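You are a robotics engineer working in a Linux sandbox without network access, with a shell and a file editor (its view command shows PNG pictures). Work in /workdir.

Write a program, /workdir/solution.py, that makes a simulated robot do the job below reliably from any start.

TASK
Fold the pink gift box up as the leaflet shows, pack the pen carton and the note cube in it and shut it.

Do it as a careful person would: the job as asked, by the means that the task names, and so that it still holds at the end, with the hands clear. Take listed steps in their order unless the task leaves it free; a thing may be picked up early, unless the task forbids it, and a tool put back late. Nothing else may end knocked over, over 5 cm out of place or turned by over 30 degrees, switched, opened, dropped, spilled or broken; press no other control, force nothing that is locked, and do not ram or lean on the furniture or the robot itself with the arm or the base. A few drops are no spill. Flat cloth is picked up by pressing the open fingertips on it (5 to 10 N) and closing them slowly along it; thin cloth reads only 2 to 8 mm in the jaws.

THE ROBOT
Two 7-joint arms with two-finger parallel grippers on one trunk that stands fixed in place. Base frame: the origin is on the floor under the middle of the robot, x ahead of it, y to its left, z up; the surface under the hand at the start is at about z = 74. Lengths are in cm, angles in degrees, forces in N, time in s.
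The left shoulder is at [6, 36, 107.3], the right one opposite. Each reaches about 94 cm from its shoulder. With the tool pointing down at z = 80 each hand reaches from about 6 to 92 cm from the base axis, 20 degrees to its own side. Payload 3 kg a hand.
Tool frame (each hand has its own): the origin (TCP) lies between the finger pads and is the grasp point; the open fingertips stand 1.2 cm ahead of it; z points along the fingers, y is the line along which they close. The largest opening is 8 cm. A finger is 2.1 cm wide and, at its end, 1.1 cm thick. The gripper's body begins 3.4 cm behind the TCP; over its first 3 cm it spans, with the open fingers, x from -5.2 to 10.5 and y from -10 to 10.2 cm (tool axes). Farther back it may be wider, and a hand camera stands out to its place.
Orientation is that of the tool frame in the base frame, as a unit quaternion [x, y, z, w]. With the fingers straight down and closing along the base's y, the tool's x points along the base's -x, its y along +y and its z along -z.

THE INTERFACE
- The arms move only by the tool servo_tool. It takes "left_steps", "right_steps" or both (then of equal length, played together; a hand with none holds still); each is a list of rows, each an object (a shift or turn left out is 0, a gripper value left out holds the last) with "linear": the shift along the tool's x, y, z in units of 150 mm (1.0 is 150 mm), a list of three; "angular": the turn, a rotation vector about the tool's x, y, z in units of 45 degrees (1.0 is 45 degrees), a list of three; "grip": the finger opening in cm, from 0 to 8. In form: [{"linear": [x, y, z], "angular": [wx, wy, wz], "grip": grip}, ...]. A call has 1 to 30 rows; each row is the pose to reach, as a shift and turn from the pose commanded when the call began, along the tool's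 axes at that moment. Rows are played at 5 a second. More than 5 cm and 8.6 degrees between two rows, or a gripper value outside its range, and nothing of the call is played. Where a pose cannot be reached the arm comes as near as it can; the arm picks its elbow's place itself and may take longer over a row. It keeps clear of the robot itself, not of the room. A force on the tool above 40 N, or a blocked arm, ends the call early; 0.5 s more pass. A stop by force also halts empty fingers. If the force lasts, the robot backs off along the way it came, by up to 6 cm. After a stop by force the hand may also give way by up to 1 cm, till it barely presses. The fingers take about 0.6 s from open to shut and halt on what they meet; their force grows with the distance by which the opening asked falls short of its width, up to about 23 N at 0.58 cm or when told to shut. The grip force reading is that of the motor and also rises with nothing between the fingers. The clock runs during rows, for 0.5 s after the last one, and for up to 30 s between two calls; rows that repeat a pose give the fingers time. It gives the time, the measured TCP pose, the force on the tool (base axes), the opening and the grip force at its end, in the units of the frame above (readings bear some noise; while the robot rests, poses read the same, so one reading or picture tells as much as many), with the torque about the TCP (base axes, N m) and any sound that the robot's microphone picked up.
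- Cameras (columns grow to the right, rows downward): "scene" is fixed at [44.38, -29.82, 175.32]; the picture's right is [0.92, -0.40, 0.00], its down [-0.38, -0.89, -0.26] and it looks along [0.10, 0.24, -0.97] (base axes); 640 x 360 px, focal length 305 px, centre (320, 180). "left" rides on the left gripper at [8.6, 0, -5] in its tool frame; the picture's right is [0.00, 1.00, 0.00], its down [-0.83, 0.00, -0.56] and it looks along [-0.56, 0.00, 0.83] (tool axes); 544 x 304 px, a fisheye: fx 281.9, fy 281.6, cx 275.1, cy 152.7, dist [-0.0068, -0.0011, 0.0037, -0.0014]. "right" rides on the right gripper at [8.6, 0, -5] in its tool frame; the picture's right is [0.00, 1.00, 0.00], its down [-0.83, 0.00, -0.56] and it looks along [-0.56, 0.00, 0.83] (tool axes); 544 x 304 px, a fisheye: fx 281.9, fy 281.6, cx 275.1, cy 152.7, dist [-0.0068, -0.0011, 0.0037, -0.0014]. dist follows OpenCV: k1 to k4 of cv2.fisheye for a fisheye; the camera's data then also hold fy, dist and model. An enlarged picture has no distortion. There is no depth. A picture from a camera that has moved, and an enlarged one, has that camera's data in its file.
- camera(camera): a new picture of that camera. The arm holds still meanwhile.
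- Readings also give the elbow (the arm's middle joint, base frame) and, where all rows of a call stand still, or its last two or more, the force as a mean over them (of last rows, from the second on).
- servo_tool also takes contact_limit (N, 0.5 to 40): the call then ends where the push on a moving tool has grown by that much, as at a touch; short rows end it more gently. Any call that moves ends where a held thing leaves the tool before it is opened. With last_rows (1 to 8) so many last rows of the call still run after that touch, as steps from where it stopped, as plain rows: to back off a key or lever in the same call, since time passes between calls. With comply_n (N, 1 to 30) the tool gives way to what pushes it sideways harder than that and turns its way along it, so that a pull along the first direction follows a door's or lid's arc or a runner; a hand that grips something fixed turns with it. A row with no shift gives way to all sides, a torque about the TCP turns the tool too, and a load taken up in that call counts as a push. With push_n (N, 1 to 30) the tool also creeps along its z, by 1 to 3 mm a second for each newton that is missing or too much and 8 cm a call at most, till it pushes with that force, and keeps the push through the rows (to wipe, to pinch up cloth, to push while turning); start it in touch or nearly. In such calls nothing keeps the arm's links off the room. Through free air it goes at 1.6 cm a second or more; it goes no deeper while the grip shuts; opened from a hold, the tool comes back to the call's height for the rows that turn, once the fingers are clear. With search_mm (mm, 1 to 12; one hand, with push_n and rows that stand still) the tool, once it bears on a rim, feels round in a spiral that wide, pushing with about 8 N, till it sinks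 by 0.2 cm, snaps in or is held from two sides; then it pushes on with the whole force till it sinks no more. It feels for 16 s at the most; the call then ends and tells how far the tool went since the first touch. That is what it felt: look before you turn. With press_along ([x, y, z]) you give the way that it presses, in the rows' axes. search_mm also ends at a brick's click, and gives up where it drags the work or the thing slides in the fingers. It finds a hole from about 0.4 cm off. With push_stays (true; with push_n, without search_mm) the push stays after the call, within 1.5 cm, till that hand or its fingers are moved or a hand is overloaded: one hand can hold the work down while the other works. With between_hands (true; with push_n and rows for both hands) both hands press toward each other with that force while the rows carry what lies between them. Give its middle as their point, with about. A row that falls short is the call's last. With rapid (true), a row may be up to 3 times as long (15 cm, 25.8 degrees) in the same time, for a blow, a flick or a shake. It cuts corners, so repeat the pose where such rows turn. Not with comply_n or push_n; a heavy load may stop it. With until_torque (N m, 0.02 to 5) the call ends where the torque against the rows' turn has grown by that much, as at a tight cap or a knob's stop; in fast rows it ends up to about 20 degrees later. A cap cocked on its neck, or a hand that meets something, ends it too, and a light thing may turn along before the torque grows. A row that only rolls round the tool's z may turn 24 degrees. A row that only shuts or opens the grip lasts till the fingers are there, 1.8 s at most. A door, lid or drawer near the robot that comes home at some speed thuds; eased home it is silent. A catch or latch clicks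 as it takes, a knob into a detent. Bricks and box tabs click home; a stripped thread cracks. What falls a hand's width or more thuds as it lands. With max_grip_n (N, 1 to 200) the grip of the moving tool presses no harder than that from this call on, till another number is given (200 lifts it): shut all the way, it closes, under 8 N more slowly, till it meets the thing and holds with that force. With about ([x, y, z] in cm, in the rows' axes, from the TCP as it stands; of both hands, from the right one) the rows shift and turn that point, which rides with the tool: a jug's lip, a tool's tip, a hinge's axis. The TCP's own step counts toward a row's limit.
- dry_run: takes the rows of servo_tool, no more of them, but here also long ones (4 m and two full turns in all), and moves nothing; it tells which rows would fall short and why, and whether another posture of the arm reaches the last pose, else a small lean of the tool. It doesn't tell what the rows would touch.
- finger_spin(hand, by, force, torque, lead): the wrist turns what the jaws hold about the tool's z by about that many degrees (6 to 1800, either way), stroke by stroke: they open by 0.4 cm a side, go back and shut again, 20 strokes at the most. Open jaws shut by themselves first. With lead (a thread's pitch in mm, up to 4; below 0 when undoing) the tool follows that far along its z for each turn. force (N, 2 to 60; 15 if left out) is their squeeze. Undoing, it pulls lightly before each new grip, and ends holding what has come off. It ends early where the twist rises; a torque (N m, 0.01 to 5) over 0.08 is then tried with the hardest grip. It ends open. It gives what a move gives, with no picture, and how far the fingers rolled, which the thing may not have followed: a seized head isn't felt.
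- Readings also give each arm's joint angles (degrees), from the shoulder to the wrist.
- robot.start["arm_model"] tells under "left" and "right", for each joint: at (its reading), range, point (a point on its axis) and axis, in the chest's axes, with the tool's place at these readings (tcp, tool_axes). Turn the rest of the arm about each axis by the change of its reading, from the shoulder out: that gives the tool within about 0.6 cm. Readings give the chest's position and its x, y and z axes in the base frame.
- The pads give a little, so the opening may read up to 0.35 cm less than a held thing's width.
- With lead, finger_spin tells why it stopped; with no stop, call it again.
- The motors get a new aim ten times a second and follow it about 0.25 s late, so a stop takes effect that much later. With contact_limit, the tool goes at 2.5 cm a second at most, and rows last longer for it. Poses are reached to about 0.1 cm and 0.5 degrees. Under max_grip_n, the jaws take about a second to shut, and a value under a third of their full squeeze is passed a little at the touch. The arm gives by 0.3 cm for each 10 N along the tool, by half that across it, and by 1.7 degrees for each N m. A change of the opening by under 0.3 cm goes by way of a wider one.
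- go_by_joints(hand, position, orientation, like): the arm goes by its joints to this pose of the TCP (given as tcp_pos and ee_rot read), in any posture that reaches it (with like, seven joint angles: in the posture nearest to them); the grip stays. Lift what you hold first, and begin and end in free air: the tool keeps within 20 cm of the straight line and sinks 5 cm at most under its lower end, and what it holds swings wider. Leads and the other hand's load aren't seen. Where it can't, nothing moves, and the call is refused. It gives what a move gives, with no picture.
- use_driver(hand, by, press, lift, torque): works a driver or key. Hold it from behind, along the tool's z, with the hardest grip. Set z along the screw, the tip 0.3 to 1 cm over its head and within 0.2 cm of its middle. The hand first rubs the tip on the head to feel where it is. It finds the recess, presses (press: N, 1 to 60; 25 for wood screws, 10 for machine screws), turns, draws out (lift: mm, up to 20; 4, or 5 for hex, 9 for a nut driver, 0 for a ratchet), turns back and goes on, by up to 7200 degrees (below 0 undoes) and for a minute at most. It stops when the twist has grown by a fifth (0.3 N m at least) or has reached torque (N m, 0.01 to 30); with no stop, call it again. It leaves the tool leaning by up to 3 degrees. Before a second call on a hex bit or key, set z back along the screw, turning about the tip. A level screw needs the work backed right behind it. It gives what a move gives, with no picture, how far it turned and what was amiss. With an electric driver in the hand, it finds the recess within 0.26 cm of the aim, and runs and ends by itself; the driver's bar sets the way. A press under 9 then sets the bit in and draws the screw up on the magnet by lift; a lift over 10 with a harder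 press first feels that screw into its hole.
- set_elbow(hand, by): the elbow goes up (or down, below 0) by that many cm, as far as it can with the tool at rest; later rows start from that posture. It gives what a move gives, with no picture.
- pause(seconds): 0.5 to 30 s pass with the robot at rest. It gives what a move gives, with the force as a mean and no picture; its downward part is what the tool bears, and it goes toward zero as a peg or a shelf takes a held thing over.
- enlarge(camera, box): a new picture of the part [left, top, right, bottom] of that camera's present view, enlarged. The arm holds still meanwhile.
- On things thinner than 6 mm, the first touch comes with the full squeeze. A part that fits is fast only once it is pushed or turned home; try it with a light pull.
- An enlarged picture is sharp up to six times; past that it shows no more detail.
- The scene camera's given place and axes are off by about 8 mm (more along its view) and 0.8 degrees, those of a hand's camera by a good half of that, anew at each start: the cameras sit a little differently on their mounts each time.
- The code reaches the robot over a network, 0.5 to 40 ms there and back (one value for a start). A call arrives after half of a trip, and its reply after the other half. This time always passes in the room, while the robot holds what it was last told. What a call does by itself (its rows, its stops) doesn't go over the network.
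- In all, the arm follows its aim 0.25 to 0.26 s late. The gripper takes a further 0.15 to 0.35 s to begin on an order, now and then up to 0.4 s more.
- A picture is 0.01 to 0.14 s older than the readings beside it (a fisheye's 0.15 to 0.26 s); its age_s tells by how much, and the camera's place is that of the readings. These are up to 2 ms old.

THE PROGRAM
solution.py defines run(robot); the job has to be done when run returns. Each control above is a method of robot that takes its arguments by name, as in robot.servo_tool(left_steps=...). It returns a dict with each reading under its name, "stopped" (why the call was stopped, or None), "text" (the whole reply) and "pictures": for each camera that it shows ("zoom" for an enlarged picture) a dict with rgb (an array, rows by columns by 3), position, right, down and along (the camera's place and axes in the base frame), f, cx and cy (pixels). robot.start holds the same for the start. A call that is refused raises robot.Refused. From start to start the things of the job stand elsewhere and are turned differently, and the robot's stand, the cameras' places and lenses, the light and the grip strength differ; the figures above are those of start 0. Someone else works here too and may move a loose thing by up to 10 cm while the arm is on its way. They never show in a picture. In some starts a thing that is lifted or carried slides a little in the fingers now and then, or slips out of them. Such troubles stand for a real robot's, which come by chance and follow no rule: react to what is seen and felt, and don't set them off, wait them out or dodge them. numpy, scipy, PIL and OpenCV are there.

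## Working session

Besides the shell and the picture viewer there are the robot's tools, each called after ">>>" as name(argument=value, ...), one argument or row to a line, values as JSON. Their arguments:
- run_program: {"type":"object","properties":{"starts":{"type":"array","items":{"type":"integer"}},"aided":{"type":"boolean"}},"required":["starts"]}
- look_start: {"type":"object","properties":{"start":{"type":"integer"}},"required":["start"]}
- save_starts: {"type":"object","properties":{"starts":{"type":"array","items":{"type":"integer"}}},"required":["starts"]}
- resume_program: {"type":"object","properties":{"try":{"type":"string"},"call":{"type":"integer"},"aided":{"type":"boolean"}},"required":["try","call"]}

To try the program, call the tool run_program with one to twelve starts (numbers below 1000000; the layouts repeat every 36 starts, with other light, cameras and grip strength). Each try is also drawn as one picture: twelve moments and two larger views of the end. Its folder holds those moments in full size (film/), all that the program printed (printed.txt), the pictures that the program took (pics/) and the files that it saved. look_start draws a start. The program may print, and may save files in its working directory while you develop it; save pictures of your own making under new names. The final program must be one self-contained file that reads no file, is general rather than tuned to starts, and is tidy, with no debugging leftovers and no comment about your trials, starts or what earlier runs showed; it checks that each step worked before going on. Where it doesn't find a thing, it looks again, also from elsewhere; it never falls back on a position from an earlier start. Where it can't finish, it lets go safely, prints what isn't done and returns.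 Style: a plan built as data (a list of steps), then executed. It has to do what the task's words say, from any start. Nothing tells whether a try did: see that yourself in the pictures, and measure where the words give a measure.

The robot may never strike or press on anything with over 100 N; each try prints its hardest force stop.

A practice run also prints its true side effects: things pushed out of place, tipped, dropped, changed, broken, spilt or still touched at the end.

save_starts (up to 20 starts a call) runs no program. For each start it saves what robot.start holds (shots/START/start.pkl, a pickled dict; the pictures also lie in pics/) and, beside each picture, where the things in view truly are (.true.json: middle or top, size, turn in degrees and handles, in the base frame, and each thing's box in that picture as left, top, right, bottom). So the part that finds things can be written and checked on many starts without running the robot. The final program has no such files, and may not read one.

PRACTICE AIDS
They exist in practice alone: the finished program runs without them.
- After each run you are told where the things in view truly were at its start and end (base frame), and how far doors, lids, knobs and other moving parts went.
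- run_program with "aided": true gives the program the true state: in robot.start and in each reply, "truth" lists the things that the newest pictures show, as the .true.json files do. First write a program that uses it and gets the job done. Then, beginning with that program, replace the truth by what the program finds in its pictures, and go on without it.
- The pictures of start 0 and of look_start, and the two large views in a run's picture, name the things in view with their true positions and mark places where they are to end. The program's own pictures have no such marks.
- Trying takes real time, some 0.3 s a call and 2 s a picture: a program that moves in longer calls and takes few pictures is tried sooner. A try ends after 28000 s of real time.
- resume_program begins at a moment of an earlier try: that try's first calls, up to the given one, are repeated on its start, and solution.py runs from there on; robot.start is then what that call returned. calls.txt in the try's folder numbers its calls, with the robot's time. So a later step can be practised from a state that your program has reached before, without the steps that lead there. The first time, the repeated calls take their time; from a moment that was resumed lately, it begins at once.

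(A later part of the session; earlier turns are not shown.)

```bash
cd /workdir; for s in 68 51 12; do echo "=== $s"; awk '/^== 31/{f=1} f' runs/093_start$s/log.txt | cut -c1-200; done
```

```text
=== 68
== 31 shut the lid after call 304 t=646.5 box(55.1, -0.1, -90.0, 0) lbe=90 lfe=90 liw=98 llw=96 low=90 lwt=81 rbe=90 rfe=90 riw=98 rlw=96 row=90 rwt=81
  #305 l(-0.0,15.9,25.0) g0.0 r(-0.1,-13.8,7.0) g3.99 
  #306 l(0.0,16.0,11.9) g0.0 r(0.0,-7.8,6.2) g3.99 l=-37 tf=65
  #307 r(-0.0,-6.3,5.7) g3.99 
  #308 l(-0.0,2.2,9.1) F[0 0 4] g0.0 bw=88 l=55 tf=48
  #309 r(0.0,-12.1,12.9) g3.99 
    fit_box [54.9 -0.2 -90.3] err [0 -0.1 -0.3] share 0.80 {'lid': 54, 'flap': 50}
    fit_box [54.9 -0.1 -90.2] err [0 0 -0.2] share 0.82 {'lid': 53}
  #312 [lF[0 5 4]] r(-0.0,-4.9,10.1) F[0 -7 1] g3.99 l=53 tf=94
    fit_box [54.9 0 -90.1] err [-0.1 0 -0.1] share 0.85 {'lid': 52}
    bend_flap_under True
  #314 l(-0.1,0.9,7.7) F[0 7 3] g0.0 r(0.1,-5.6,6.6) F[1 -5 0] g3.99 l=73 tf=98
  #315 r(-0.0,-9.1,3.9) g3.99 
  #316 l(-0.1,-0.1,5.8) F[-2 1 9] g0.0 box(54.7, -0.2, -90.0, 0) l=93 tf=86
  #317 r(0.0,-7.1,3.9) g3.99 TOUCH fw=90
    press_lid_home True
  #318 l(0.1,7.1,22.4) g0.0 r(-0.0,-14.9,12.1) g3.99 
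  #319 r(24.0,-12.0,20.0) g3.99 
  #320 l(-0.0,7.1,22.5) g7.97 
  #323 l(-16.0,3.9,27.0) g7.97 
    lid_stands_open False
  #324 l(-27.0,-5.1,24.0) g7.97 r(27.0,-5.0,24.1) g7.99 
== END 324 700.1 box(54.7, -0.2, -90.0, 0) lbe=90 lfe=90 liw=98 llw=96 low=90 lwt=81 rbe=90 rfe=90 riw=98 rlw=96 row=90 rwt=81
=== 51
== 31 shut the lid after call 323 t=677.5 box(54.8, 0.1, -89.0, 0) lbe=90 lfe=90 liw=98 llw=95 low=90 lwt=81 rbe=90 rfe=90 riw=99 rlw=94 row=90 rwt=80
  #324 l(0.0,16.0,25.1) g0.01 r(0.2,-14.0,7.0) g3.98 
  #325 l(-0.0,16.0,12.1) g0.01 r(0.1,-8.1,6.1) g3.98 l=-35 tf=62
  #326 r(-0.0,-6.3,5.7) g3.98 
  #327 l(-0.0,2.2,8.9) F[-1 1 3] g0.01 box(54.7, 0.2, -90.0, 0) bw=90 l=54 tf=48
  #328 r(-0.0,-12.0,13.0) g3.98 
    fit_box [54.6 0 -89.7] err [-0.1 -0.2 0.3] share 0.85 {'lid': 54, 'flap': 49}
    fit_box [54.7 0.4 -89.7] err [0 0.2 0.3] share 0.62 {'lid': 53}
  #331 [lF[0 5 4]] r(-0.2,-4.7,10.2) F[1 -7 1] g3.98 tf=93
    fit_box [54.9 0.5 -89.8] err [0 0.3 0.2] share 0.61 {'lid': 52}
    bend_flap_under True
  #333 l(-0.1,1.0,7.5) F[0 7 5] g0.01 r(-0.1,-5.6,6.6) F[-1 -6 -2] g3.98 box(55.2, 0.1, -89.0, 0) l=72 tf=100
  #334 r(-0.0,-9.1,4.0) g3.98 l=74
  #335 l(-0.0,0.0,5.8) F[-2 2 13] g0.01 box(54.7, 0.1, -89.0, 0) l=92 tf=88
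  #336 r(-0.1,-6.9,4.1) g3.98 TOUCH 
    press_lid_home True
  #337 l(-0.0,7.3,22.4) g0.01 r(0.0,-14.9,12.2) g3.98 
  #338 r(23.9,-11.9,20.1) g3.98 
  #339 l(-0.1,7.3,22.5) g7.98 
  #342 l(-16.0,4.0,26.8) g7.98 
    lid_stands_open False
  #343 l(-27.0,-5.0,23.8) g7.98 r(27.0,-5.0,24.0) g7.98 
== END 343 733.8 box(54.7, 0.1, -89.0, 0) lbe=90 lfe=90 liw=98 llw=95 low=90 lwt=81 l=92 rbe=90 rfe=90 riw=99 rlw=94 row=90 rwt=80
=== 12
== 31 shut the lid after call 301 t=632.2 box(55.0, 8.8, -90.0, 0) lbe=90 lfe=90 liw=98 llw=94 low=90 lwt=81 rbe=90 rfe=90 riw=98 rlw=96 row=90 rwt=81
  #302 l(-0.0,16.2,25.0) g0.0 r(0.1,-13.7,7.3) g4.02 
  #303 l(0.0,16.4,11.8) g0.0 r(0.1,-7.8,6.7) g4.02 
  #304 r(-0.1,-6.2,5.7) g4.02 box(55.1, 8.9, -91.0, 0) 
  #305 l(-0.1,2.0,9.1) F[-2 1 5] g0.0 box(55.1, 8.9, -90.0, 0) bw=90 l=54 tf=47
  #306 r(-0.1,-11.9,12.8) g4.02 
    fit_box [55.1 8.7 -90.1] err [0.1 -0.1 -0.1] share 0.88 {'lid': 56, 'flap': 43}
    fit_box [54.7 9.1 -90] err [-0.3 0.3 0] share 0.66 {'lid': 56}
  #309 [lF[0 6 4]] r(-0.1,-4.7,8.7) F[2 -5 -1] g4.02 tf=113
    fit_box [55 9.1 -89.9] err [-0.3 0.2 0.1] share 0.71 {'lid': 55}
    bend_flap_under True
  #311 l(-0.1,0.8,7.8) F[0 7 5] g0.0 r(-0.1,-5.6,6.4) F[-1 -7 -2] g4.02 box(55.4, 8.8, -90.0, 0) l=68
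  #312 r(-0.1,-9.1,3.8) g4.02 l=70 tf=102
  #313 l(-0.2,-0.3,5.8) F[0 4 11] g0.0 box(54.8, 8.7, -90.0, 0) l=91 tf=89
  #314 r(-0.0,-7.3,3.8) g4.02 TOUCH 
    press_lid_home True
  #315 l(-0.3,6.8,22.3) g0.0 r(-0.0,-15.1,11.0) g4.02 
  #316 r(24.0,-11.8,20.1) g4.02 
  #317 l(-0.3,7.0,22.5) g7.99 
  #320 l(-15.8,3.8,27.2) g7.99 
    lid_stands_open False
  #321 l(-26.7,-5.2,24.1) g7.99 r(26.9,-5.0,24.0) g8.0 
  #322 r(26.9,-5.0,24.0) g8.0 
== END 322 686.8 box(54.8, 8.7, -90.0, 0) lbe=90 lfe=90 liw=98 llw=94 low=90 lwt=81 rbe=90 rfe=90 riw=98 rlw=96 row=90 rwt=81
```

```bash
cd /workdir; cat src/a_model.py src/b_vision.py
```

```text
"""Fold the flat gift box, pack the pen carton and the note cube, and shut the lid.

Lengths are in cm and angles in degrees. The box frame has its origin on the table under the
middle of the box floor, u toward the right side wall, v toward the lid and z up. A hand and
the side of the box that it works on share a sign: LEFT is -1 and RIGHT is +1.
"""
import re
from collections import namedtuple
from contextlib import suppress
from itertools import product

import cv2
import numpy as np
from scipy import ndimage
from scipy.optimize import least_squares
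from scipy.spatial.transform import Rotation

LEFT, RIGHT = -1, 1
SIDES = (LEFT, RIGHT)
NAME = {LEFT: "left", RIGHT: "right"}
TABLE = 74.0
SQUARE = -90.0


class Failed(Exception):
    """A step did not have the result that the next one needs."""


class Blocked(Failed):
    """A hand ran into something."""


class OutOfReach(Failed):
    """An arm could not follow its path to the end."""


def require(condition, complaint):
    if not condition:
        raise Failed(complaint)


def cos_sin(angle):
    return np.cos(np.radians(angle)), np.sin(np.radians(angle))


def about(axis, angle):
    return Rotation.from_euler(axis, angle, degrees=True)


def wrapped(angle, period=360.0):
    return (angle + period / 2) % period - period / 2


def sweep(start, end, step):
    """Values from start to end, both included, at most step apart."""
    return np.linspace(start, end, int(np.ceil(abs(end - start) / step)) + 1)


class Place(namedtuple("Place", "x y yaw")):
    """Where a thing lies on the table."""

    def point(self, local):
        """Base coordinates of points given in the thing's own frame."""
        c, s = cos_sin(self.yaw)
        return np.asarray(local, float) @ np.array([[c, s, 0], [-s, c, 0], [0, 0, 1]]) + (self.x, self.y, TABLE)

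    def local(self, point):
        c, s = cos_sin(self.yaw)
        return (np.asarray(point, float) - (self.x, self.y, TABLE)) @ np.array([[c, -s, 0], [s, c, 0], [0, 0, 1]])

    def distance(self, other):
        return np.hypot(self.x - other.x, self.y - other.y)

    def same_as(self, other):
        return self.distance(other) < 0.6 and abs(wrapped(self.yaw - other.yaw)) < 2


# ---------------------------------------------------------------- the shapes of the things

CARD = 0.3
HALF_DEPTH, HALF_WIDTH, WALL, LID = 5.9, 9.83, 5.5, 11.45


def dense(corners, step=0.7):
    """A closed outline with points at most step apart."""
    corners = np.asarray(corners, float)
    return np.vstack([np.linspace(a, b, int(np.ceil(np.linalg.norm(b - a) / step)), endpoint=False)
                      for a, b in zip(corners, np.roll(corners, -1, 0))])


def mirrored(half):
    return half + [(-u, v) for u, v in reversed(half)]


def blank_panels():
    """Each panel's parent, a point on its crease, the crease's axis and its outline when flat."""
    panels = {
        "floor": (None, (0, 0), (1, 0), mirrored([(9.83, -5.9), (9.83, 5.9)])),
        "front": ("floor", (0, -5.9), (-1, 0), mirrored([(9.49, -5.9), (9.49, -11.4), (1.1, -11.4), (0.6, -10.5)])),
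        "back": ("floor", (0, 5.9), (1, 0), mirrored([(9.49, 5.9), (9.49, 11.4)])),
        "lid": ("back", (0, 11.4), (1, 0), mirrored([(8.7, 11.4), (8.7, 22.85)])),
        "flap": ("lid", (0, 22.85), (1, 0), mirrored([(8.2, 22.85), (8.2, 26.0), (7.7, 27.2), (6.5, 27.72)])),
    }
    ear = [(9.49, 6.15), (14.9, 6.15), (14.85, 9.7), (12.4, 11.05), (9.49, 11.2)]
    sided = {
        "front ear": ("front", 9.49, [(u, -v) for u, v in ear]),
        "back ear": ("back", 9.49, ear),
        "wing": ("lid", 8.7, [(8.7, 11.6), (10.2, 12.3), (11.8, 13.9), (13.25, 16.5), (13.25, 20.6), (8.7, 22.35)]),
        "outer": ("floor", 9.83, [(9.83, -5.9), (15.33, -5.9), (15.33, 5.9), (9.83, 5.9)]),
        "rim": ("outer", 15.33, [(15.33, -5.9), (16.0, -5.6), (16.0, 5.6), (15.33, 5.9)]),
        "inner": ("rim", 16.0, [(16.0, -5.6), (21.45, -5.3), (21.45, 5.3), (16.0, 5.6)]),
    }
    for side in SIDES:
        for name, (parent, crease, outline) in sided.items():
            parent = (parent, side) if parent in sided else parent
            panels[name, side] = (parent, (side * crease, 0), (0, -side), [(side * u, v) for u, v in outline])
    return {name: (parent, np.array([*point, 0.0]), np.array([*axis, 0.0]), np.pad(dense(outline), ((0, 0), (0, 1))))
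            for name, (parent, point, axis, outline) in panels.items()}


PANELS = blank_panels()


def box_faces(place, folds, eye):
    """The outline of each panel's face that is turned to the eye, for these crease angles."""
    frames, faces = {None: (np.eye(3), np.array([0, 0, CARD / 2]))}, []
    eye = place.local(eye)
    for name, (parent, point, axis, outline) in PANELS.items():
        turn, shift = frames[parent]
        fold = cv2.Rodrigues(axis * np.radians(folds.get(name, 0.0)))[0]
        turn, shift = frames[name] = turn @ fold, shift + turn @ (point - fold @ point)
        facing = np.clip((eye - shift) @ turn[:, 2], -1, 1) * CARD / 2
        faces.append(place.point(outline @ turn.T + shift + facing * turn[:, 2]))
    return faces


def block_faces(size, foot=0.0):
    """The six outlines of a block that stands on the table, from this height up."""
    x, y = size[0] / 2, size[1] / 2
    low, high = (np.array([(-x, -y, z), (x, -y, z), (x, y, z), (-x, y, z)]) for z in (foot, size[2]))
    sides = [[low[k - 1], low[k], high[k], high[k - 1]] for k in range(4)]
    return [dense(face, 0.4) for face in (low, high, *sides)]


Item = namedtuple("Item", "name size colour colour_from period hand")
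PEN = Item("pen carton", (15.0, 4.2, 1.7), "blue", 0.0, 180, LEFT)
CUBE = Item("note cube", (5.1, 5.1, 2.4), "yellow", 1.8, 90, RIGHT)
ITEMS = (PEN, CUBE)


# ---------------------------------------------------------------- seeing

CONTRAST = {"pink": 0.18, "blue": 0.06, "yellow": 0.5}


class View:
    """A picture with its camera. mount corrects the camera's given place and axes."""

    def __init__(self, picture, mount):
        self.picture, self.mount = picture, mount
        self.eye = np.array(picture["position"], float)
        self.axes = np.array([picture["right"], picture["down"], picture["along"]], float)
        level = np.log(cv2.GaussianBlur(picture["rgb"].astype(np.float32), (0, 0), 0.8) + 4)
        red, blue = level[..., 0] - level[..., 1], level[..., 2] - level[..., 1]
        lit = level[..., 1] > 3.0
        woody = lit & (red > 0.09) & (red < 0.35) & (blue < -0.17) & (blue > -0.5)
        wood_red, wood_blue = (np.median(red[woody]), np.median(blue[woody])) if woody.mean() > 0.03 else (0.2, -0.31)
        red, blue = red - wood_red, blue - wood_blue
        self.colours = {
            "wood": lit & (abs(red) < 0.075) & (abs(blue) < 0.14),
            "pink": lit & (red + blue > 0.3) & (red > -0.02),
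            "blue": lit & (red < -0.35) & (blue > 0.4),
            "yellow": lit & (red < -0.08) & (red > -0.28) & (blue < -0.04),
        }
        self.colours["open"] = ndimage.binary_erosion(self.colours["wood"] | self.colours["pink"], iterations=3)
        yellow = cv2.morphologyEx(self.colours["yellow"].astype(np.float32), cv2.MORPH_OPEN, np.ones((3, 3)))
        self.tints = {"pink": red + blue, "blue": -red, "yellow": cv2.morphologyEx(yellow, cv2.MORPH_CLOSE, np.ones((29, 29)))}

    def pixels(self, points, mount=None):
        mount = self.mount if mount is None else mount
        x, y, z = np.moveaxis(((points - self.eye) @ self.axes.T - mount[:3]) @ cv2.Rodrigues(np.radians(mount[3:]))[0], -1, 0)
        lens, radius = self.picture, np.hypot(x, y) + 1e-9
        angle = np.minimum(np.arctan2(radius, z), 1.45)
        if lens.get("model") == "fisheye":
            spread = angle * (1 + sum(k * angle ** (2 * n + 2) for n, k in enumerate(lens["dist"])))
        else:
            spread = np.tan(angle)
        return np.stack([lens["cx"] + lens["f"] * spread * x / radius,
                         lens["cy"] + lens.get("fy", lens["f"]) * spread * y / radius], -1) - 0.5

    def cover(self, faces):
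        """The pixels that these faces would cover."""
        mask = np.zeros(self.picture["rgb"].shape[:2], np.uint8)
        for face in faces:
            cv2.fillPoly(mask, [np.round(self.pixels(face) * 16).astype(np.int32)], 1, shift=4)
        return mask


def sample(image, pixels, outside=0.0):
    pixels = pixels.astype(np.float32)
    return cv2.remap(image.astype(np.float32), pixels[..., 0], pixels[..., 1], cv2.INTER_LINEAR, borderValue=outside)


CELL = 0.5
MAP_X, MAP_Y = np.arange(15, 110, CELL), np.arange(-80, 80, CELL)
MAP = np.stack(np.meshgrid(MAP_X, MAP_Y, indexing="ij"), -1)


def from_above(view, colour, height):
    """How much of each map cell shows this colour, were it all at that height over the table."""
    points = np.concatenate([MAP, np.full((*MAP.shape[:2], 1), TABLE + height)], -1)
    return sample(view.colours[colour], view.pixels(points))


def footprint(faces, corner=(MAP_X[0], MAP_Y[0]), shape=MAP.shape[:2]):
    """The map cells under these faces."""
    mask = np.zeros(shape, np.uint8)
    for face in faces:
        cv2.fillPoly(mask, [np.round((face[:, 1::-1] - corner[::-1]) / CELL * 16).astype(np.int32)], 1, shift=4)
    return mask


def search(evidence, faces_at, yaws, radius):
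    """The place where a shape best fits a map of +1 (its colour) and -1 (bare table), and a score up to 1."""
    cells = 2 * int(radius / CELL) + 1
    best = (-np.inf, None)
    for yaw in yaws:
        inside = footprint(faces_at(Place(0, 0, yaw)), (-radius, -radius), (cells, cells)).astype(np.float32)
        around = cv2.dilate(inside, np.ones((7, 7))) - inside
        score = cv2.filter2D(evidence, -1, 0.65 * inside / inside.sum() - 0.35 * around / around.sum(),
                             borderType=cv2.BORDER_CONSTANT)
        cell = np.unravel_index(score.argmax(), score.shape)
        if score[cell] > best[0]:
            best = (score[cell], Place(*MAP[cell], wrapped(yaw)))
    return best


def search_blank(views):
    votes = sum(from_above(view, "pink", CARD) - from_above(view, "wood", CARD) for view in views)
    return search(np.clip(votes, -1, 1), lambda place: box_faces(place, {}, (0, 0, 200)), range(0, 360, 4), 32)


def search_item(item, views, table):
    top = block_faces(item.size)[1]
    near = ndimage.binary_dilation(table, iterations=12)
    found = []
    for view in views:
        evidence = from_above(view, item.colour, item.size[2])
        evidence = cv2.morphologyEx(evidence, cv2.MORPH_CLOSE, np.ones((6, 6))) - from_above(view, "wood", item.size[2])
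        found.append(search(evidence * near, lambda place: [place.point(top)], range(0, item.period, 6), 10))
    return max(found, key=lambda hit: hit[0])


def match_outline(view, faces, colour, reach):
    """For the points on the faces' joint outline: their numbers, normals, and the colour's nearby edges."""
    mask = view.cover(faces)
    outlines = [view.pixels(face) for face in faces]
    points = np.vstack(outlines)
    along = np.vstack([np.roll(line, -1, 0) - np.roll(line, 1, 0) for line in outlines])
    normals = along[:, ::-1] * (1, -1) / (np.linalg.norm(along, axis=1, keepdims=True) + 1e-9)
    probes = sample(mask, points[:, None] + normals[:, None] * np.array([-5, -2.5, 2.5, 5])[:, None], np.nan)
    behind, ahead = probes[:, :2].mean(1), probes[:, 2:].mean(1)
    numbers = np.flatnonzero(abs(behind - ahead) > 0.9)
    if not len(numbers):
        return numbers, np.zeros((0, 2)), np.zeros((0, 2)), 0
    points, normals = points[numbers], normals[numbers] * np.sign(behind - ahead)[numbers, None]
    offsets = np.arange(-reach - 2, reach + 2.1, 0.5)
    profile = sample(view.tints[colour], points[:, None] + normals[:, None] * offsets[:, None], np.nan)
    drop, offsets = np.nan_to_num(profile[:, :-8] - profile[:, 8:]), offsets[4:-4]
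    peak = (drop * (1 - 0.25 * abs(offsets) / reach)).argmax(1)
    height = drop[np.arange(len(peak)), peak]
    weight = np.clip(drop - height[:, None] / 2, 0, None) * (abs(offsets - offsets[peak, None]) <= 3)
    shift = (weight * offsets).sum(1) / (weight.sum(1) + 1e-9)
    good = (height > CONTRAST[colour]) & (peak > 0) & (peak < len(offsets) - 1)
    return numbers[good], normals[good], (points + normals * shift[:, None])[good], len(numbers)


def fit_outline(views, faces_of, guess, doubt, colour, mount_of=None):
    """Shift the numbers in guess, each by about its doubt at most, till the modelled outline lies on the seen one.

    Gives the numbers and the share of the outline that then lies on an edge.
    """
    guess, doubt = np.array(guess, float), np.array(doubt, float)
    values, share = guess, 0.0

    def misses(trial):
        rows = [(trial - guess) / doubt]
        for view, (numbers, normals, edges, _) in zip(views, matches):
            pixels = view.pixels(np.vstack(faces_of(trial, view.eye))[numbers], mount_of and mount_of(trial, view))
            rows.append(((pixels - edges) * normals).sum(1))
        return np.concatenate(rows)

    for reach in (16, 10, 6, 4, 3):
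        for view in views if mount_of else ():
            view.mount[:] = mount_of(values, view)
        matches = [match_outline(view, faces_of(values, view.eye), colour, reach) for view in views]
        result = least_squares(misses, values, loss="cauchy", f_scale=reach / 4, x_scale=doubt, max_nfev=8)
        values = result.x
        share = (abs(result.fun[len(guess):]) < 1.5).sum() / max(20, sum(match[3] for match in matches))
    return values, share


def fit_item(item, place, views, lift=0.0):
    faces = [face + (0, 0, lift) for face in block_faces(item.size, item.colour_from)]
    values, share = fit_outline(views, lambda v, eye: [Place(*v).point(face) for face in faces],
                                place, (2, 2, 10), item.colour)
    return Place(*values), share


def fit_box(place, folds, loose, views):
    """The box's place and crease angles; loose gives the creases to measure, with their doubts."""
    def folds_of(values):
        return {**folds, **dict(zip(loose, values[3:]))}

    values, share = fit_outline(views, lambda v, eye: box_faces(Place(*v[:3]), folds_of(v), eye),
                                [*place, *(folds.get(name, 0) for name in loose)], [1, 1, 3, *loose.values()],
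                                "pink")
    return Place(*values[:3]), folds_of(values), share


def search_box(place, folds, views):
    """The place, up to 12 cm and 40 degrees from the given one, where the part-folded box best lies on pink."""
    outline = np.vstack(box_faces(Place(0, 0, 0), folds, (0, 0, 200)))[::3] - (0, 0, TABLE)
    shifts = np.array([(*shift, 0) for shift in product(sweep(-12, 12, 0.75), repeat=2)])
    evidence = [cv2.GaussianBlur(view.colours["pink"] - view.colours["wood"].astype(np.float32), (0, 0), 3) for view in views]
    found = []
    for yaw in place.yaw + sweep(-40, 40, 4):
        points = place._replace(yaw=yaw).point(outline) + shifts[:, None]
        scores = sum(sample(image, view.pixels(points)).mean(1) for image, view in zip(evidence, views))
        found.append((scores.max(), Place(*(shifts[scores.argmax(), :2] + place[:2]), yaw)))
    return max(found)[1]


def calibrate(place, views, mounts):
    """Find the flat blank's place together with the two hand cameras' mounts."""
    def mount_of(values, view):
        return values[3:9] if view.mount is mounts[LEFT] else values[9:]

    values, share = fit_outline(views, lambda v, eye: box_faces(Place(*v[:3]), {}, eye),
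                                [*place, *np.zeros(12)], [2, 2, 5] + [0.5, 0.5, 0.9, 0.5, 0.5, 0.5] * 2, "pink", mount_of)
    mounts[LEFT][:], mounts[RIGHT][:] = values[3:9], values[9:]
    return Place(*values[:3]), share


def open_air(views, height):
    """The map cells that some camera sees through at this height, which rules out thin upright things."""
    return np.max([from_above(view, "open", height) for view in views], 0) > 0.5


def table_top(views, things):
    """The map cells of bare table, counting those under the given footprints, in one piece."""
    wood = np.max([from_above(view, "wood", 0) for view in views], 0) > 0.5
    wood = ndimage.binary_opening(wood, np.ones((3, 3)))
    pieces, _ = ndimage.label(wood | ndimage.binary_dilation(things, iterations=4))
    return ndimage.binary_fill_holes(pieces == np.bincount(pieces[things]).argmax())
```

```bash
cd /workdir; cat src/d_job.py
```

```text
# ---------------------------------------------------------------- what is known of the scene

ROOM = Place(0.0, 0.0, SQUARE)
GRASP_DEPTH, HOVER = 0.95, 12
HAND_OUTLINES = [dense([(-x0, -y, 0), (x1, -y, 0), (x1, y, 0), (-x0, y, 0)], 3)
                 for x0, x1, y in ((2.5, 2.5, 10.3), (5.5, 11, 2), (5, 5, 5))]


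class Job:
    def __init__(self, robot):
        self.robot, self.arms = robot, Arms(robot)
        self.mounts = {LEFT: np.zeros(6), RIGHT: np.zeros(6), "scene": np.zeros(6)}
        self.box, self.folds, self.anchor = None, {}, None
        self.items = {}
        self.table = self.furniture = self.front = None
        self.edge_place = self.flat_place = self.work_place = None

    def at(self, u, v, z, turn=None, grip=None, frame=None):
        """A Way given in the box frame."""
        frame = frame or self.box
        return Way(frame.point((u, v, z)), turn and about("z", frame.yaw) * turn, grip)

    def look(self, camera):
        name = NAME.get(camera, camera)
        return View(self.robot.camera(camera=name)["pictures"][name], self.mounts[camera])

    def look_with_both(self):
        return [self.look(side) for side in SIDES]

    def overview(self, x, y, height, spread, outward):
        """Pictures from both hands, held high on either side of a spot."""
        self.arms.settle({side: [self.at(side * spread - y, x, height, upright(side, 0) if outward else FACING, 8, ROOM)]
                          for side in SIDES})
        return self.look_with_both()

    def locate_blank(self, views):
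        place, _, share = fit_box(self.box, {}, {}, views)
        if share < 0.6:
            score, place = search_blank(views + [self.look("scene")])
            place, _, share = fit_box(place, {}, {}, views)
        require(share > 0.5, "the flat box is not in sight")
        self.box = place


def first_gap(line, coordinates):
    """The coordinate at which a line of map cells first leaves the table."""
    return coordinates[np.argmin(np.append(line[:-1], False))]


def map_table(job, views, close_views):
    """Find the table's front edge and what stands round the free part, and choose the places to work at."""
    blank = footprint(box_faces(job.box, {}, (0, 0, 200))) > 0
    x, y, _ = job.box.point((0, 4, 0))
    row, column = np.searchsorted(MAP_X, x), np.searchsorted(MAP_Y, y)
    job.table, near = table_top(views, blank), table_top(close_views, blank)
    free = job.table & open_air([view for view in views if view.mount is not job.mounts["scene"]], 3)
    front = np.median([first_gap(near[row::-1, c], MAP_X[row::-1]) for c in range(column - 50, column + 50)]) + CELL / 2
    rows = np.flatnonzero((MAP_X > front + 8) & (MAP_X < front + 28))
    left = np.median([first_gap(job.table[r, column:], MAP_Y[column:]) for r in rows])
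    right = np.median([first_gap(free[r, column::-1], MAP_Y[column::-1]) for r in rows])
    middle = min(max(0.0, right + 47.5), left - 36)
    back = np.percentile([first_gap(job.table[row:, c], MAP_X[row:]) for c in np.flatnonzero(abs(MAP_Y - middle) < 14)], 30)
    unknown = ~job.table & (MAP[..., 0] > front + 6) & (MAP[..., 1] < left - 4)
    job.furniture = ndimage.binary_opening(unknown, np.ones((5, 5))) | (MAP[..., 1] < right - 3.5)
    job.front, job.edge_place = front, Place(np.clip(38.5, front + 8.4, front + 9.6), middle, SQUARE)
    job.flat_place = Place(max(front + 6, min(47.0, back - 36)), middle, SQUARE)
    job.work_place = Place(max(front + 7.5, min(55.0, back - 29)), middle, SQUARE)


def survey(job):
    """Find the blank, the two things and the free part of the table, and calibrate the hand cameras."""
    views = [View(job.robot.start["pictures"][NAME.get(camera, camera)], mount) for camera, mount in job.mounts.items()]
    for x, y in ((38, 0), (50, 12), (50, -12)):
        first = job.overview(x, y, 36, 24, outward=False)
        views += first + [job.look("scene")]
        score, job.box = search_blank(views)
        if score > 0.6:
            break
    require(score > 0.6, "the flat box is not in sight")
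    x, y, _ = job.box.point((0, 4, 0))
    second = job.overview(min(x, 62), np.clip(y, -10, 15), 28, 23, outward=True)
    third = job.overview(min(x - 2, 62), np.clip(y, -10, 15), 16, 16, outward=False)
    views += second + third
    job.box = search_blank(second)[1]
    job.box, share = calibrate(job.box, first + second + third, job.mounts)
    require(share > 0.6, "the flat box does not match its pattern")

    map_table(job, views, second)
    for item in ITEMS:
        job.items[item] = find_item(job, item, views)


# ---------------------------------------------------------------- the pen carton and the note cube

def find_item(job, item, views):
    """Search these pictures for the item; failing that, look again from other places."""
    for x, y in ((None, None), (45, -item.hand * 12), (62, -item.hand * 12), (50, item.hand * 8)):
        if x is not None:
            views = job.overview(x, y, 36, 24, outward=False) + [job.look("scene")]
        score, place = search_item(item, views, job.table)
        if score > 0.5:
            return place
    raise Failed(f"the {item.name} is not in sight")


def grasp_turn(job, item, place, roll, lean):
    """Of the ways to straddle the item, the one clear of furniture and shoulder that is nearest to the given roll."""
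    furniture = ndimage.binary_dilation(job.furniture, iterations=4)

    def cost(heading):
        own = tilt_and_roll(item.hand, upright(*cos_sin(heading)))[2]
        hand = Place(place.x, place.y, heading)
        body = footprint([hand.point(outline) for outline in HAND_OUTLINES])
        wrist = hand.point(((HAND_LENGTH + HOVER) * cos_sin(lean)[1], 0, 0))[:2]
        cramped = max(0.0, 31 - np.linalg.norm(wrist - SHOULDER[item.hand]))
        strain = 4 * max(0, -65 - own) + 1000 * (not -100 < own < 200)
        return abs(own - roll) + strain + 3 * (furniture & (body > 0)).sum() + 80 * cramped

    heading = min(place.yaw + np.arange(0, 360, item.period), key=cost)
    return upright(*cos_sin(heading)) * about("y", -lean)


def needed_lean(job, item, place, roll):
    """How far the hand must lean about its closing line to reach the item."""
    turn = grasp_turn(job, item, place, roll, 0)
    out = np.array([place.x, place.y]) - SHOULDER[item.hand]
    share = -turn.apply([1, 0, 0])[:2] @ out / np.linalg.norm(out)
    lacking = max(0.0, np.linalg.norm(out) - EASY_REACH) / HAND_LENGTH
    return np.sign(share) * np.degrees(np.arcsin(min(0.55, lacking / max(abs(share), 0.3))))


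def holding(job, item):
    return abs(job.arms.gap(item.hand) - item.size[1] + 0.1) < 0.45


def hover_over(job, item, roll, lean):
    """Bring the open hand over the item, following it if it has been moved."""
    arms, side = job.arms, item.hand
    for _ in range(5):
        place = job.items[item]
        tilt = max(lean, needed_lean(job, item, place, roll), key=abs)
        turn = grasp_turn(job, item, place, roll, tilt)
        above = Way(place.point((0, 0, 1)) - HOVER * turn.apply([0, 0, 1]), turn, 8)
        arms.stage(side, Way(np.append(above.tip[:2], max(above.tip[2], arms.aim[side].tip[2])), turn, 8), above)
        arms.keep_wrist_bent(side)
        view = job.look(side)
        score, seen = search_item(item, [view], job.table)
        seen, share = fit_item(item, seen, [view])
        if score < 0.5 or share < 0.4:
            job.items[item] = find_item(job, item, [view, job.look("scene")])
            continue
        job.items[item] = seen
        if seen.distance(place) < 2.5 and abs(wrapped(seen.yaw - place.yaw, item.period)) < 15:
            return about("z", wrapped(seen.yaw - place.yaw, item.period)) * turn, tilt
    raise Failed(f"the {item.name} cannot be made out")


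def pick_up(job, item, roll, lean=0.0, off_middle=0.0):
    """Grasp the item, this far from its middle on the camera's side, and lift it a little. Gives the hand's lean."""
    arms, side = job.arms, item.hand
    for _ in range(4):
        turn, tilt = hover_over(job, item, roll, lean)
        spot = job.items[item].point((0, 0, 0)) + off_middle * turn.apply([1, 0, 0]) * (1, 1, 0)
        grasp = Way(spot + (0, 0, item.size[2] - GRASP_DEPTH))
        if arms.move(side, Way(spot + (0, 0, 4.5), turn), grasp, speed=1.5, contact_limit=8):
            arms.grip(side, 0)
            if holding(job, item) and arms.move(side, Way(spot + (0, 0, 4.5)), speed=2) and holding(job, item):
                return tilt
        arms.grip(side, 8)
        arms.move(side, arms.shifted(side, (0, 0, 10)))
    raise Failed(f"the {item.name} cannot be picked up")


def free_spot(job, item, taken):
    """Where the item can wait, off the taken cells: where it lies, or else the nearest such place."""
    now, work = job.items[item], job.work_place
    room = ndimage.distance_transform_edt(~job.furniture) * CELL
    handy = (room > 7.5) & (item.hand * (work.y - MAP[..., 1]) > 22)
    reach = np.linalg.norm(MAP - SHOULDER[item.hand], axis=-1)
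    handy &= (reach > 42) & (reach < EASY_REACH)
    outline = block_faces(item.size)[0]
    cell = np.searchsorted(MAP_X, now.x), np.searchsorted(MAP_Y, now.y)
    if handy[cell] and room[cell] > 11 and not (taken & (footprint([now.point(outline)]) > 0)).any():
        return now
    barred = ndimage.binary_dilation(taken, iterations=2) | ~ndimage.binary_erosion(job.table, iterations=2)
    spots = []
    for yaw in (0, 90):
        shape = footprint([Place(0, 0, yaw).point(outline)], (-8, -8), (33, 33))
        free = handy & (cv2.dilate(barred.astype(np.uint8), shape) == 0)
        spots += [(np.hypot(x - now.x, y - now.y) + 0.15 * x + 8 * max(0, 12 - own), Place(x, y, yaw))
                  for (x, y), own in zip(MAP[free], room[free])]
    require(spots, f"there is no room for the {item.name}")
    return min(spots)[1]


def taken_cells(job):
    """The cells that the blank and the low-reaching hands will pass over."""
    route = blank_route(job)
    faces = [face for place in route[:-4:3] + route[-4:] for face in box_faces(place, {}, (0, 0, 200))]
    aside, behind = abs(MAP[..., 1] - job.work_place.y), MAP[..., 0] - job.work_place.x
    lanes = (aside < 35.5) & (behind < 12) | (aside < 25) & (behind < 16)
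    return ndimage.binary_dilation(footprint(faces) > 0, iterations=7) | lanes


def set_aside(job, item):
    """Move the item out of the way of the folding, unless it already is."""
    arms, side = job.arms, item.hand
    for _ in range(6):
        spot = free_spot(job, item, taken_cells(job))
        if spot is job.items[item]:
            return
        lean = pick_up(job, item, 20)
        turn = grasp_turn(job, item, spot, tilt_and_roll(side, arms.aim[side].turn)[2], lean)
        if arms.move(side, Way(spot.point((0, 0, 4)), turn), speed=3) and holding(job, item):
            arms.move(side, Way(spot.point((0, 0, item.size[2] - GRASP_DEPTH + 0.05))), speed=1, contact_limit=6)
        arms.grip(side, 8)
        arms.stage(side, arms.shifted(side, (0, 0, 14)))
        view = job.look(side)
        job.items[item] = fit_item(item, find_item(job, item, [view]), [view])[0]
        if job.items[item].distance(spot) < 1.2:
            return
    raise Failed(f"the {item.name} cannot be set aside")


# ---------------------------------------------------------------- bringing the blank to the table's edge

BLANK_MIDDLE = (0, 5, 0)
FINGER, SKIM = 1.3, 0.13
PUSH_POINTS = [((-17.8, 5.55), (0, -1)), ((18.5, -5.45), (0, 1)), ((8.2, 24.8), (-1, 0)),
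               ((-14.87, -8.6), (1, 0)), ((11.3, -11.1), (0, 1)), ((13.25, 18.5), (-1, 0))]
PIVOTS = [(u, v, 0) for u in (-7, -3.5, 0, 3.5, 7) for v in (-3, 0.5, 4, 8.5, 14)]
Turn = namedtuple("Turn", "side pivot finger push places")


def turned(place, pivot, angle):
    yaw = place.yaw + angle
    return Place(*(place.point(pivot) - Place(0, 0, yaw).point(pivot))[:2], yaw)


def plan_turn(job, box):
    """The best stroke for turning the blank toward square: one hand is the pivot, the other pushes an edge round.

    A fingertip that grazes the table jams when it moves away from its shoulder, so the stroke ends before it would.
    PUSH_POINTS holds points of the outline with the way to push there, for a turn to the left.
    """
    needed = wrapped(SQUARE - box.yaw)
    side = LEFT if needed > 0 else RIGHT
    goal, turns = job.edge_place.point(BLANK_MIDDLE), []
    leeway = max(2.0, abs(box.point(BLANK_MIDDLE)[1] - goal[1]))
    for (point, push), pivot in product(PUSH_POINTS, PIVOTS):
        point, push = (np.array([-side * u, v, 0]) for u, v in (point, push))
        finger, pin, places = point - FINGER * push, box.point(pivot), []
        if -side * np.cross(point - pivot, push)[2] < 14 or pin[0] < job.front + 3:
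            continue
        for angle in sweep(0, needed, 2):
            place = turned(box, pivot, angle)
            arm, out = place.point(finger) - pin, place.point(finger)[:2] - SHOULDER[side]
            away = side * (arm[1] * out[0] - arm[0] * out[1]) / np.linalg.norm(arm) / np.linalg.norm(out)
            if away > -0.15 or np.linalg.norm(out) > EASY_REACH + 4 or -side * arm[1] < 17:
                break
            places.append(place)
            off = place.point(BLANK_MIDDLE) - goal
            cost = 12 * max(0, 1.5 - off[0]) + 8 * max(0, off[0] - 9, abs(off[1]) - leeway) + np.linalg.norm(off) - abs(angle)
            if abs(angle) >= min(10, abs(needed)):
                turns.append((cost - 15 * (angle == needed), Turn(side, pivot, finger, push, places[:])))
    require(turns, "the flat box cannot be turned from where it lies")
    return min(turns, key=lambda entry: entry[0])[1]


def askew(box):
    return abs(wrapped(box.yaw - SQUARE)) > 7


def pull_goal(job, box):
    """Where a pull can take the square blank: to the edge, and toward the middle as far as the fingertips slide."""
    slant = 2 * max(0.0, box.x - job.edge_place.x)
    return job.edge_place._replace(y=box.y + np.clip(job.edge_place.y - box.y, -slant, slant))


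def blank_route(job):
    """The places that the blank will pass on its way to the edge and from there to the working place."""
    places = [job.box]
    while askew(places[-1]):
        places += plan_turn(job, places[-1]).places
    return places + [pull_goal(job, places[-1]), job.flat_place, job.work_place]


def fingertip(side, point, height):
    """Shut fingers whose lowest corner is at this height over a point of the table."""
    turn = reaching(side, point) * about("z", SQUARE) * upright(side, 0)
    return Way(np.array([*point[:2], TABLE + height + corner_drop(turn)]), turn, 0)


def set_fingertips_down(job, points):
    """Lower both hands till they hover at these points, unless a last look shows that the blank has been moved."""
    arms, before = job.arms, job.box
    arms.settle({side: [fingertip(side, points[side], 12)] for side in SIDES})
    for side in SIDES:
        arms.ease(side)
    job.locate_blank(job.look_with_both())
    if not job.box.same_as(before):
        return False
    arms.settle({side: [fingertip(side, points[side], 1.2)] for side in SIDES})
    arms.settle({side: [fingertip(side, points[side], 0.55)] for side in SIDES}, 0.3)
    return True


def skim(job, paths):
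    """Lead fingertips through these points, clear of the table but below the card's top, trimming their height often."""
    arms, count = job.arms, len(next(iter(paths.values())))
    cuts = [0, 1, 2, *range(4, count, 4), count]
    for first, last in zip(cuts, cuts[1:]):
        ways = {side: [fingertip(side, point, SKIM) for point in path[first:last]] for side, path in paths.items()}
        if not arms.together(ways, 0.45, contact_limit=15):
            return
        for side in paths:
            high = arms.pose(side).tip[2] - arms.aim[side].tip[2]
            if high > 0.08 and arms.force(side)[2] > 3:
                return
            arms.aim[side].tip[2] += 0.8 * high


def line(start, end, step=0.8):
    return np.linspace(start, end, max(3, len(sweep(0, np.linalg.norm(np.subtract(end, start)), step))))


def turn_blank(job):
    side, pivot, finger, push, places = plan_turn(job, job.box)
    start, pin = job.box.point(finger - 1.4 * push), job.box.point(pivot)
    if set_fingertips_down(job, {side: start, -side: pin}):
        job.arms.move(-side, fingertip(-side, pin, CARD - 0.2), speed=0.2)
        job.box = places[-1]
        skim(job, {side: [*line(start, places[0].point(finger)), *(place.point(finger) for place in places[1:])]})


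def pull_blank(job):
    """Draw the blank forward with a fingertip behind each side flap, which also squares it."""
    goal = pull_goal(job, job.box)
    x = max(job.box.point((side * 17.5, 8.2, 0))[0] for side in SIDES)
    y = job.box.point((0, x - job.box.x, 0))[1]
    starts = {side: (x, y - side * 17.5) for side in SIDES}
    if set_fingertips_down(job, starts):
        job.box = goal
        paths = [line(starts[side], goal.point((side * 17.5, 6.65, 0))[:2]) for side in SIDES]
        count = max(map(len, paths))
        skim(job, {side: np.linspace(path[0], path[-1], count) for side, path in zip(SIDES, paths)})


def push_blank_back(job):
    """Push on the front wall's edge, from beyond the table, when too much of the blank hangs over."""
    arms, goal = job.arms, job.box._replace(x=job.edge_place.x)
    arms.stage(RIGHT, job.at(14, -10, 13, upright(0.5, 1), 6), job.at(0, -13, 4, upright(0, 1)))
    arms.move(RIGHT, job.at(0, -13, -0.5), job.at(0, -12.45, -0.5, frame=goal), STILL, speed=0.6)
    arms.move(RIGHT, job.at(0, -13, 1, frame=goal), job.at(0, -13, 10, frame=goal), job.at(14, -8, 13, upright(0.5, 1)))
    job.box = goal


def slide_to_edge(job):
    """Turn the blank square and slide it till its front wall hangs over the table's edge."""
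    arms = job.arms
    for _ in range(14):
        if askew(job.box):
            stroke = turn_blank
        elif job.box.x > min(job.edge_place.x + 0.8, job.front + 10):
            stroke = pull_blank
        elif job.box.x < min(job.edge_place.x - 0.6, max(job.front + 6, 37)):
            stroke = push_blank_back
        else:
            return
        with suppress(Blocked):
            stroke(job)
        arms.settle({side: [arms.shifted(side, (0, 0, max(0, TABLE + 12 - arms.aim[side].tip[2]))),
                            fingertip(side, job.box.point(BLANK_MIDDLE) - (0, side * 19, 0), 14)] for side in SIDES})
        job.locate_blank(job.look_with_both())
    raise Failed("the flat box cannot be slid to the table's edge")
```

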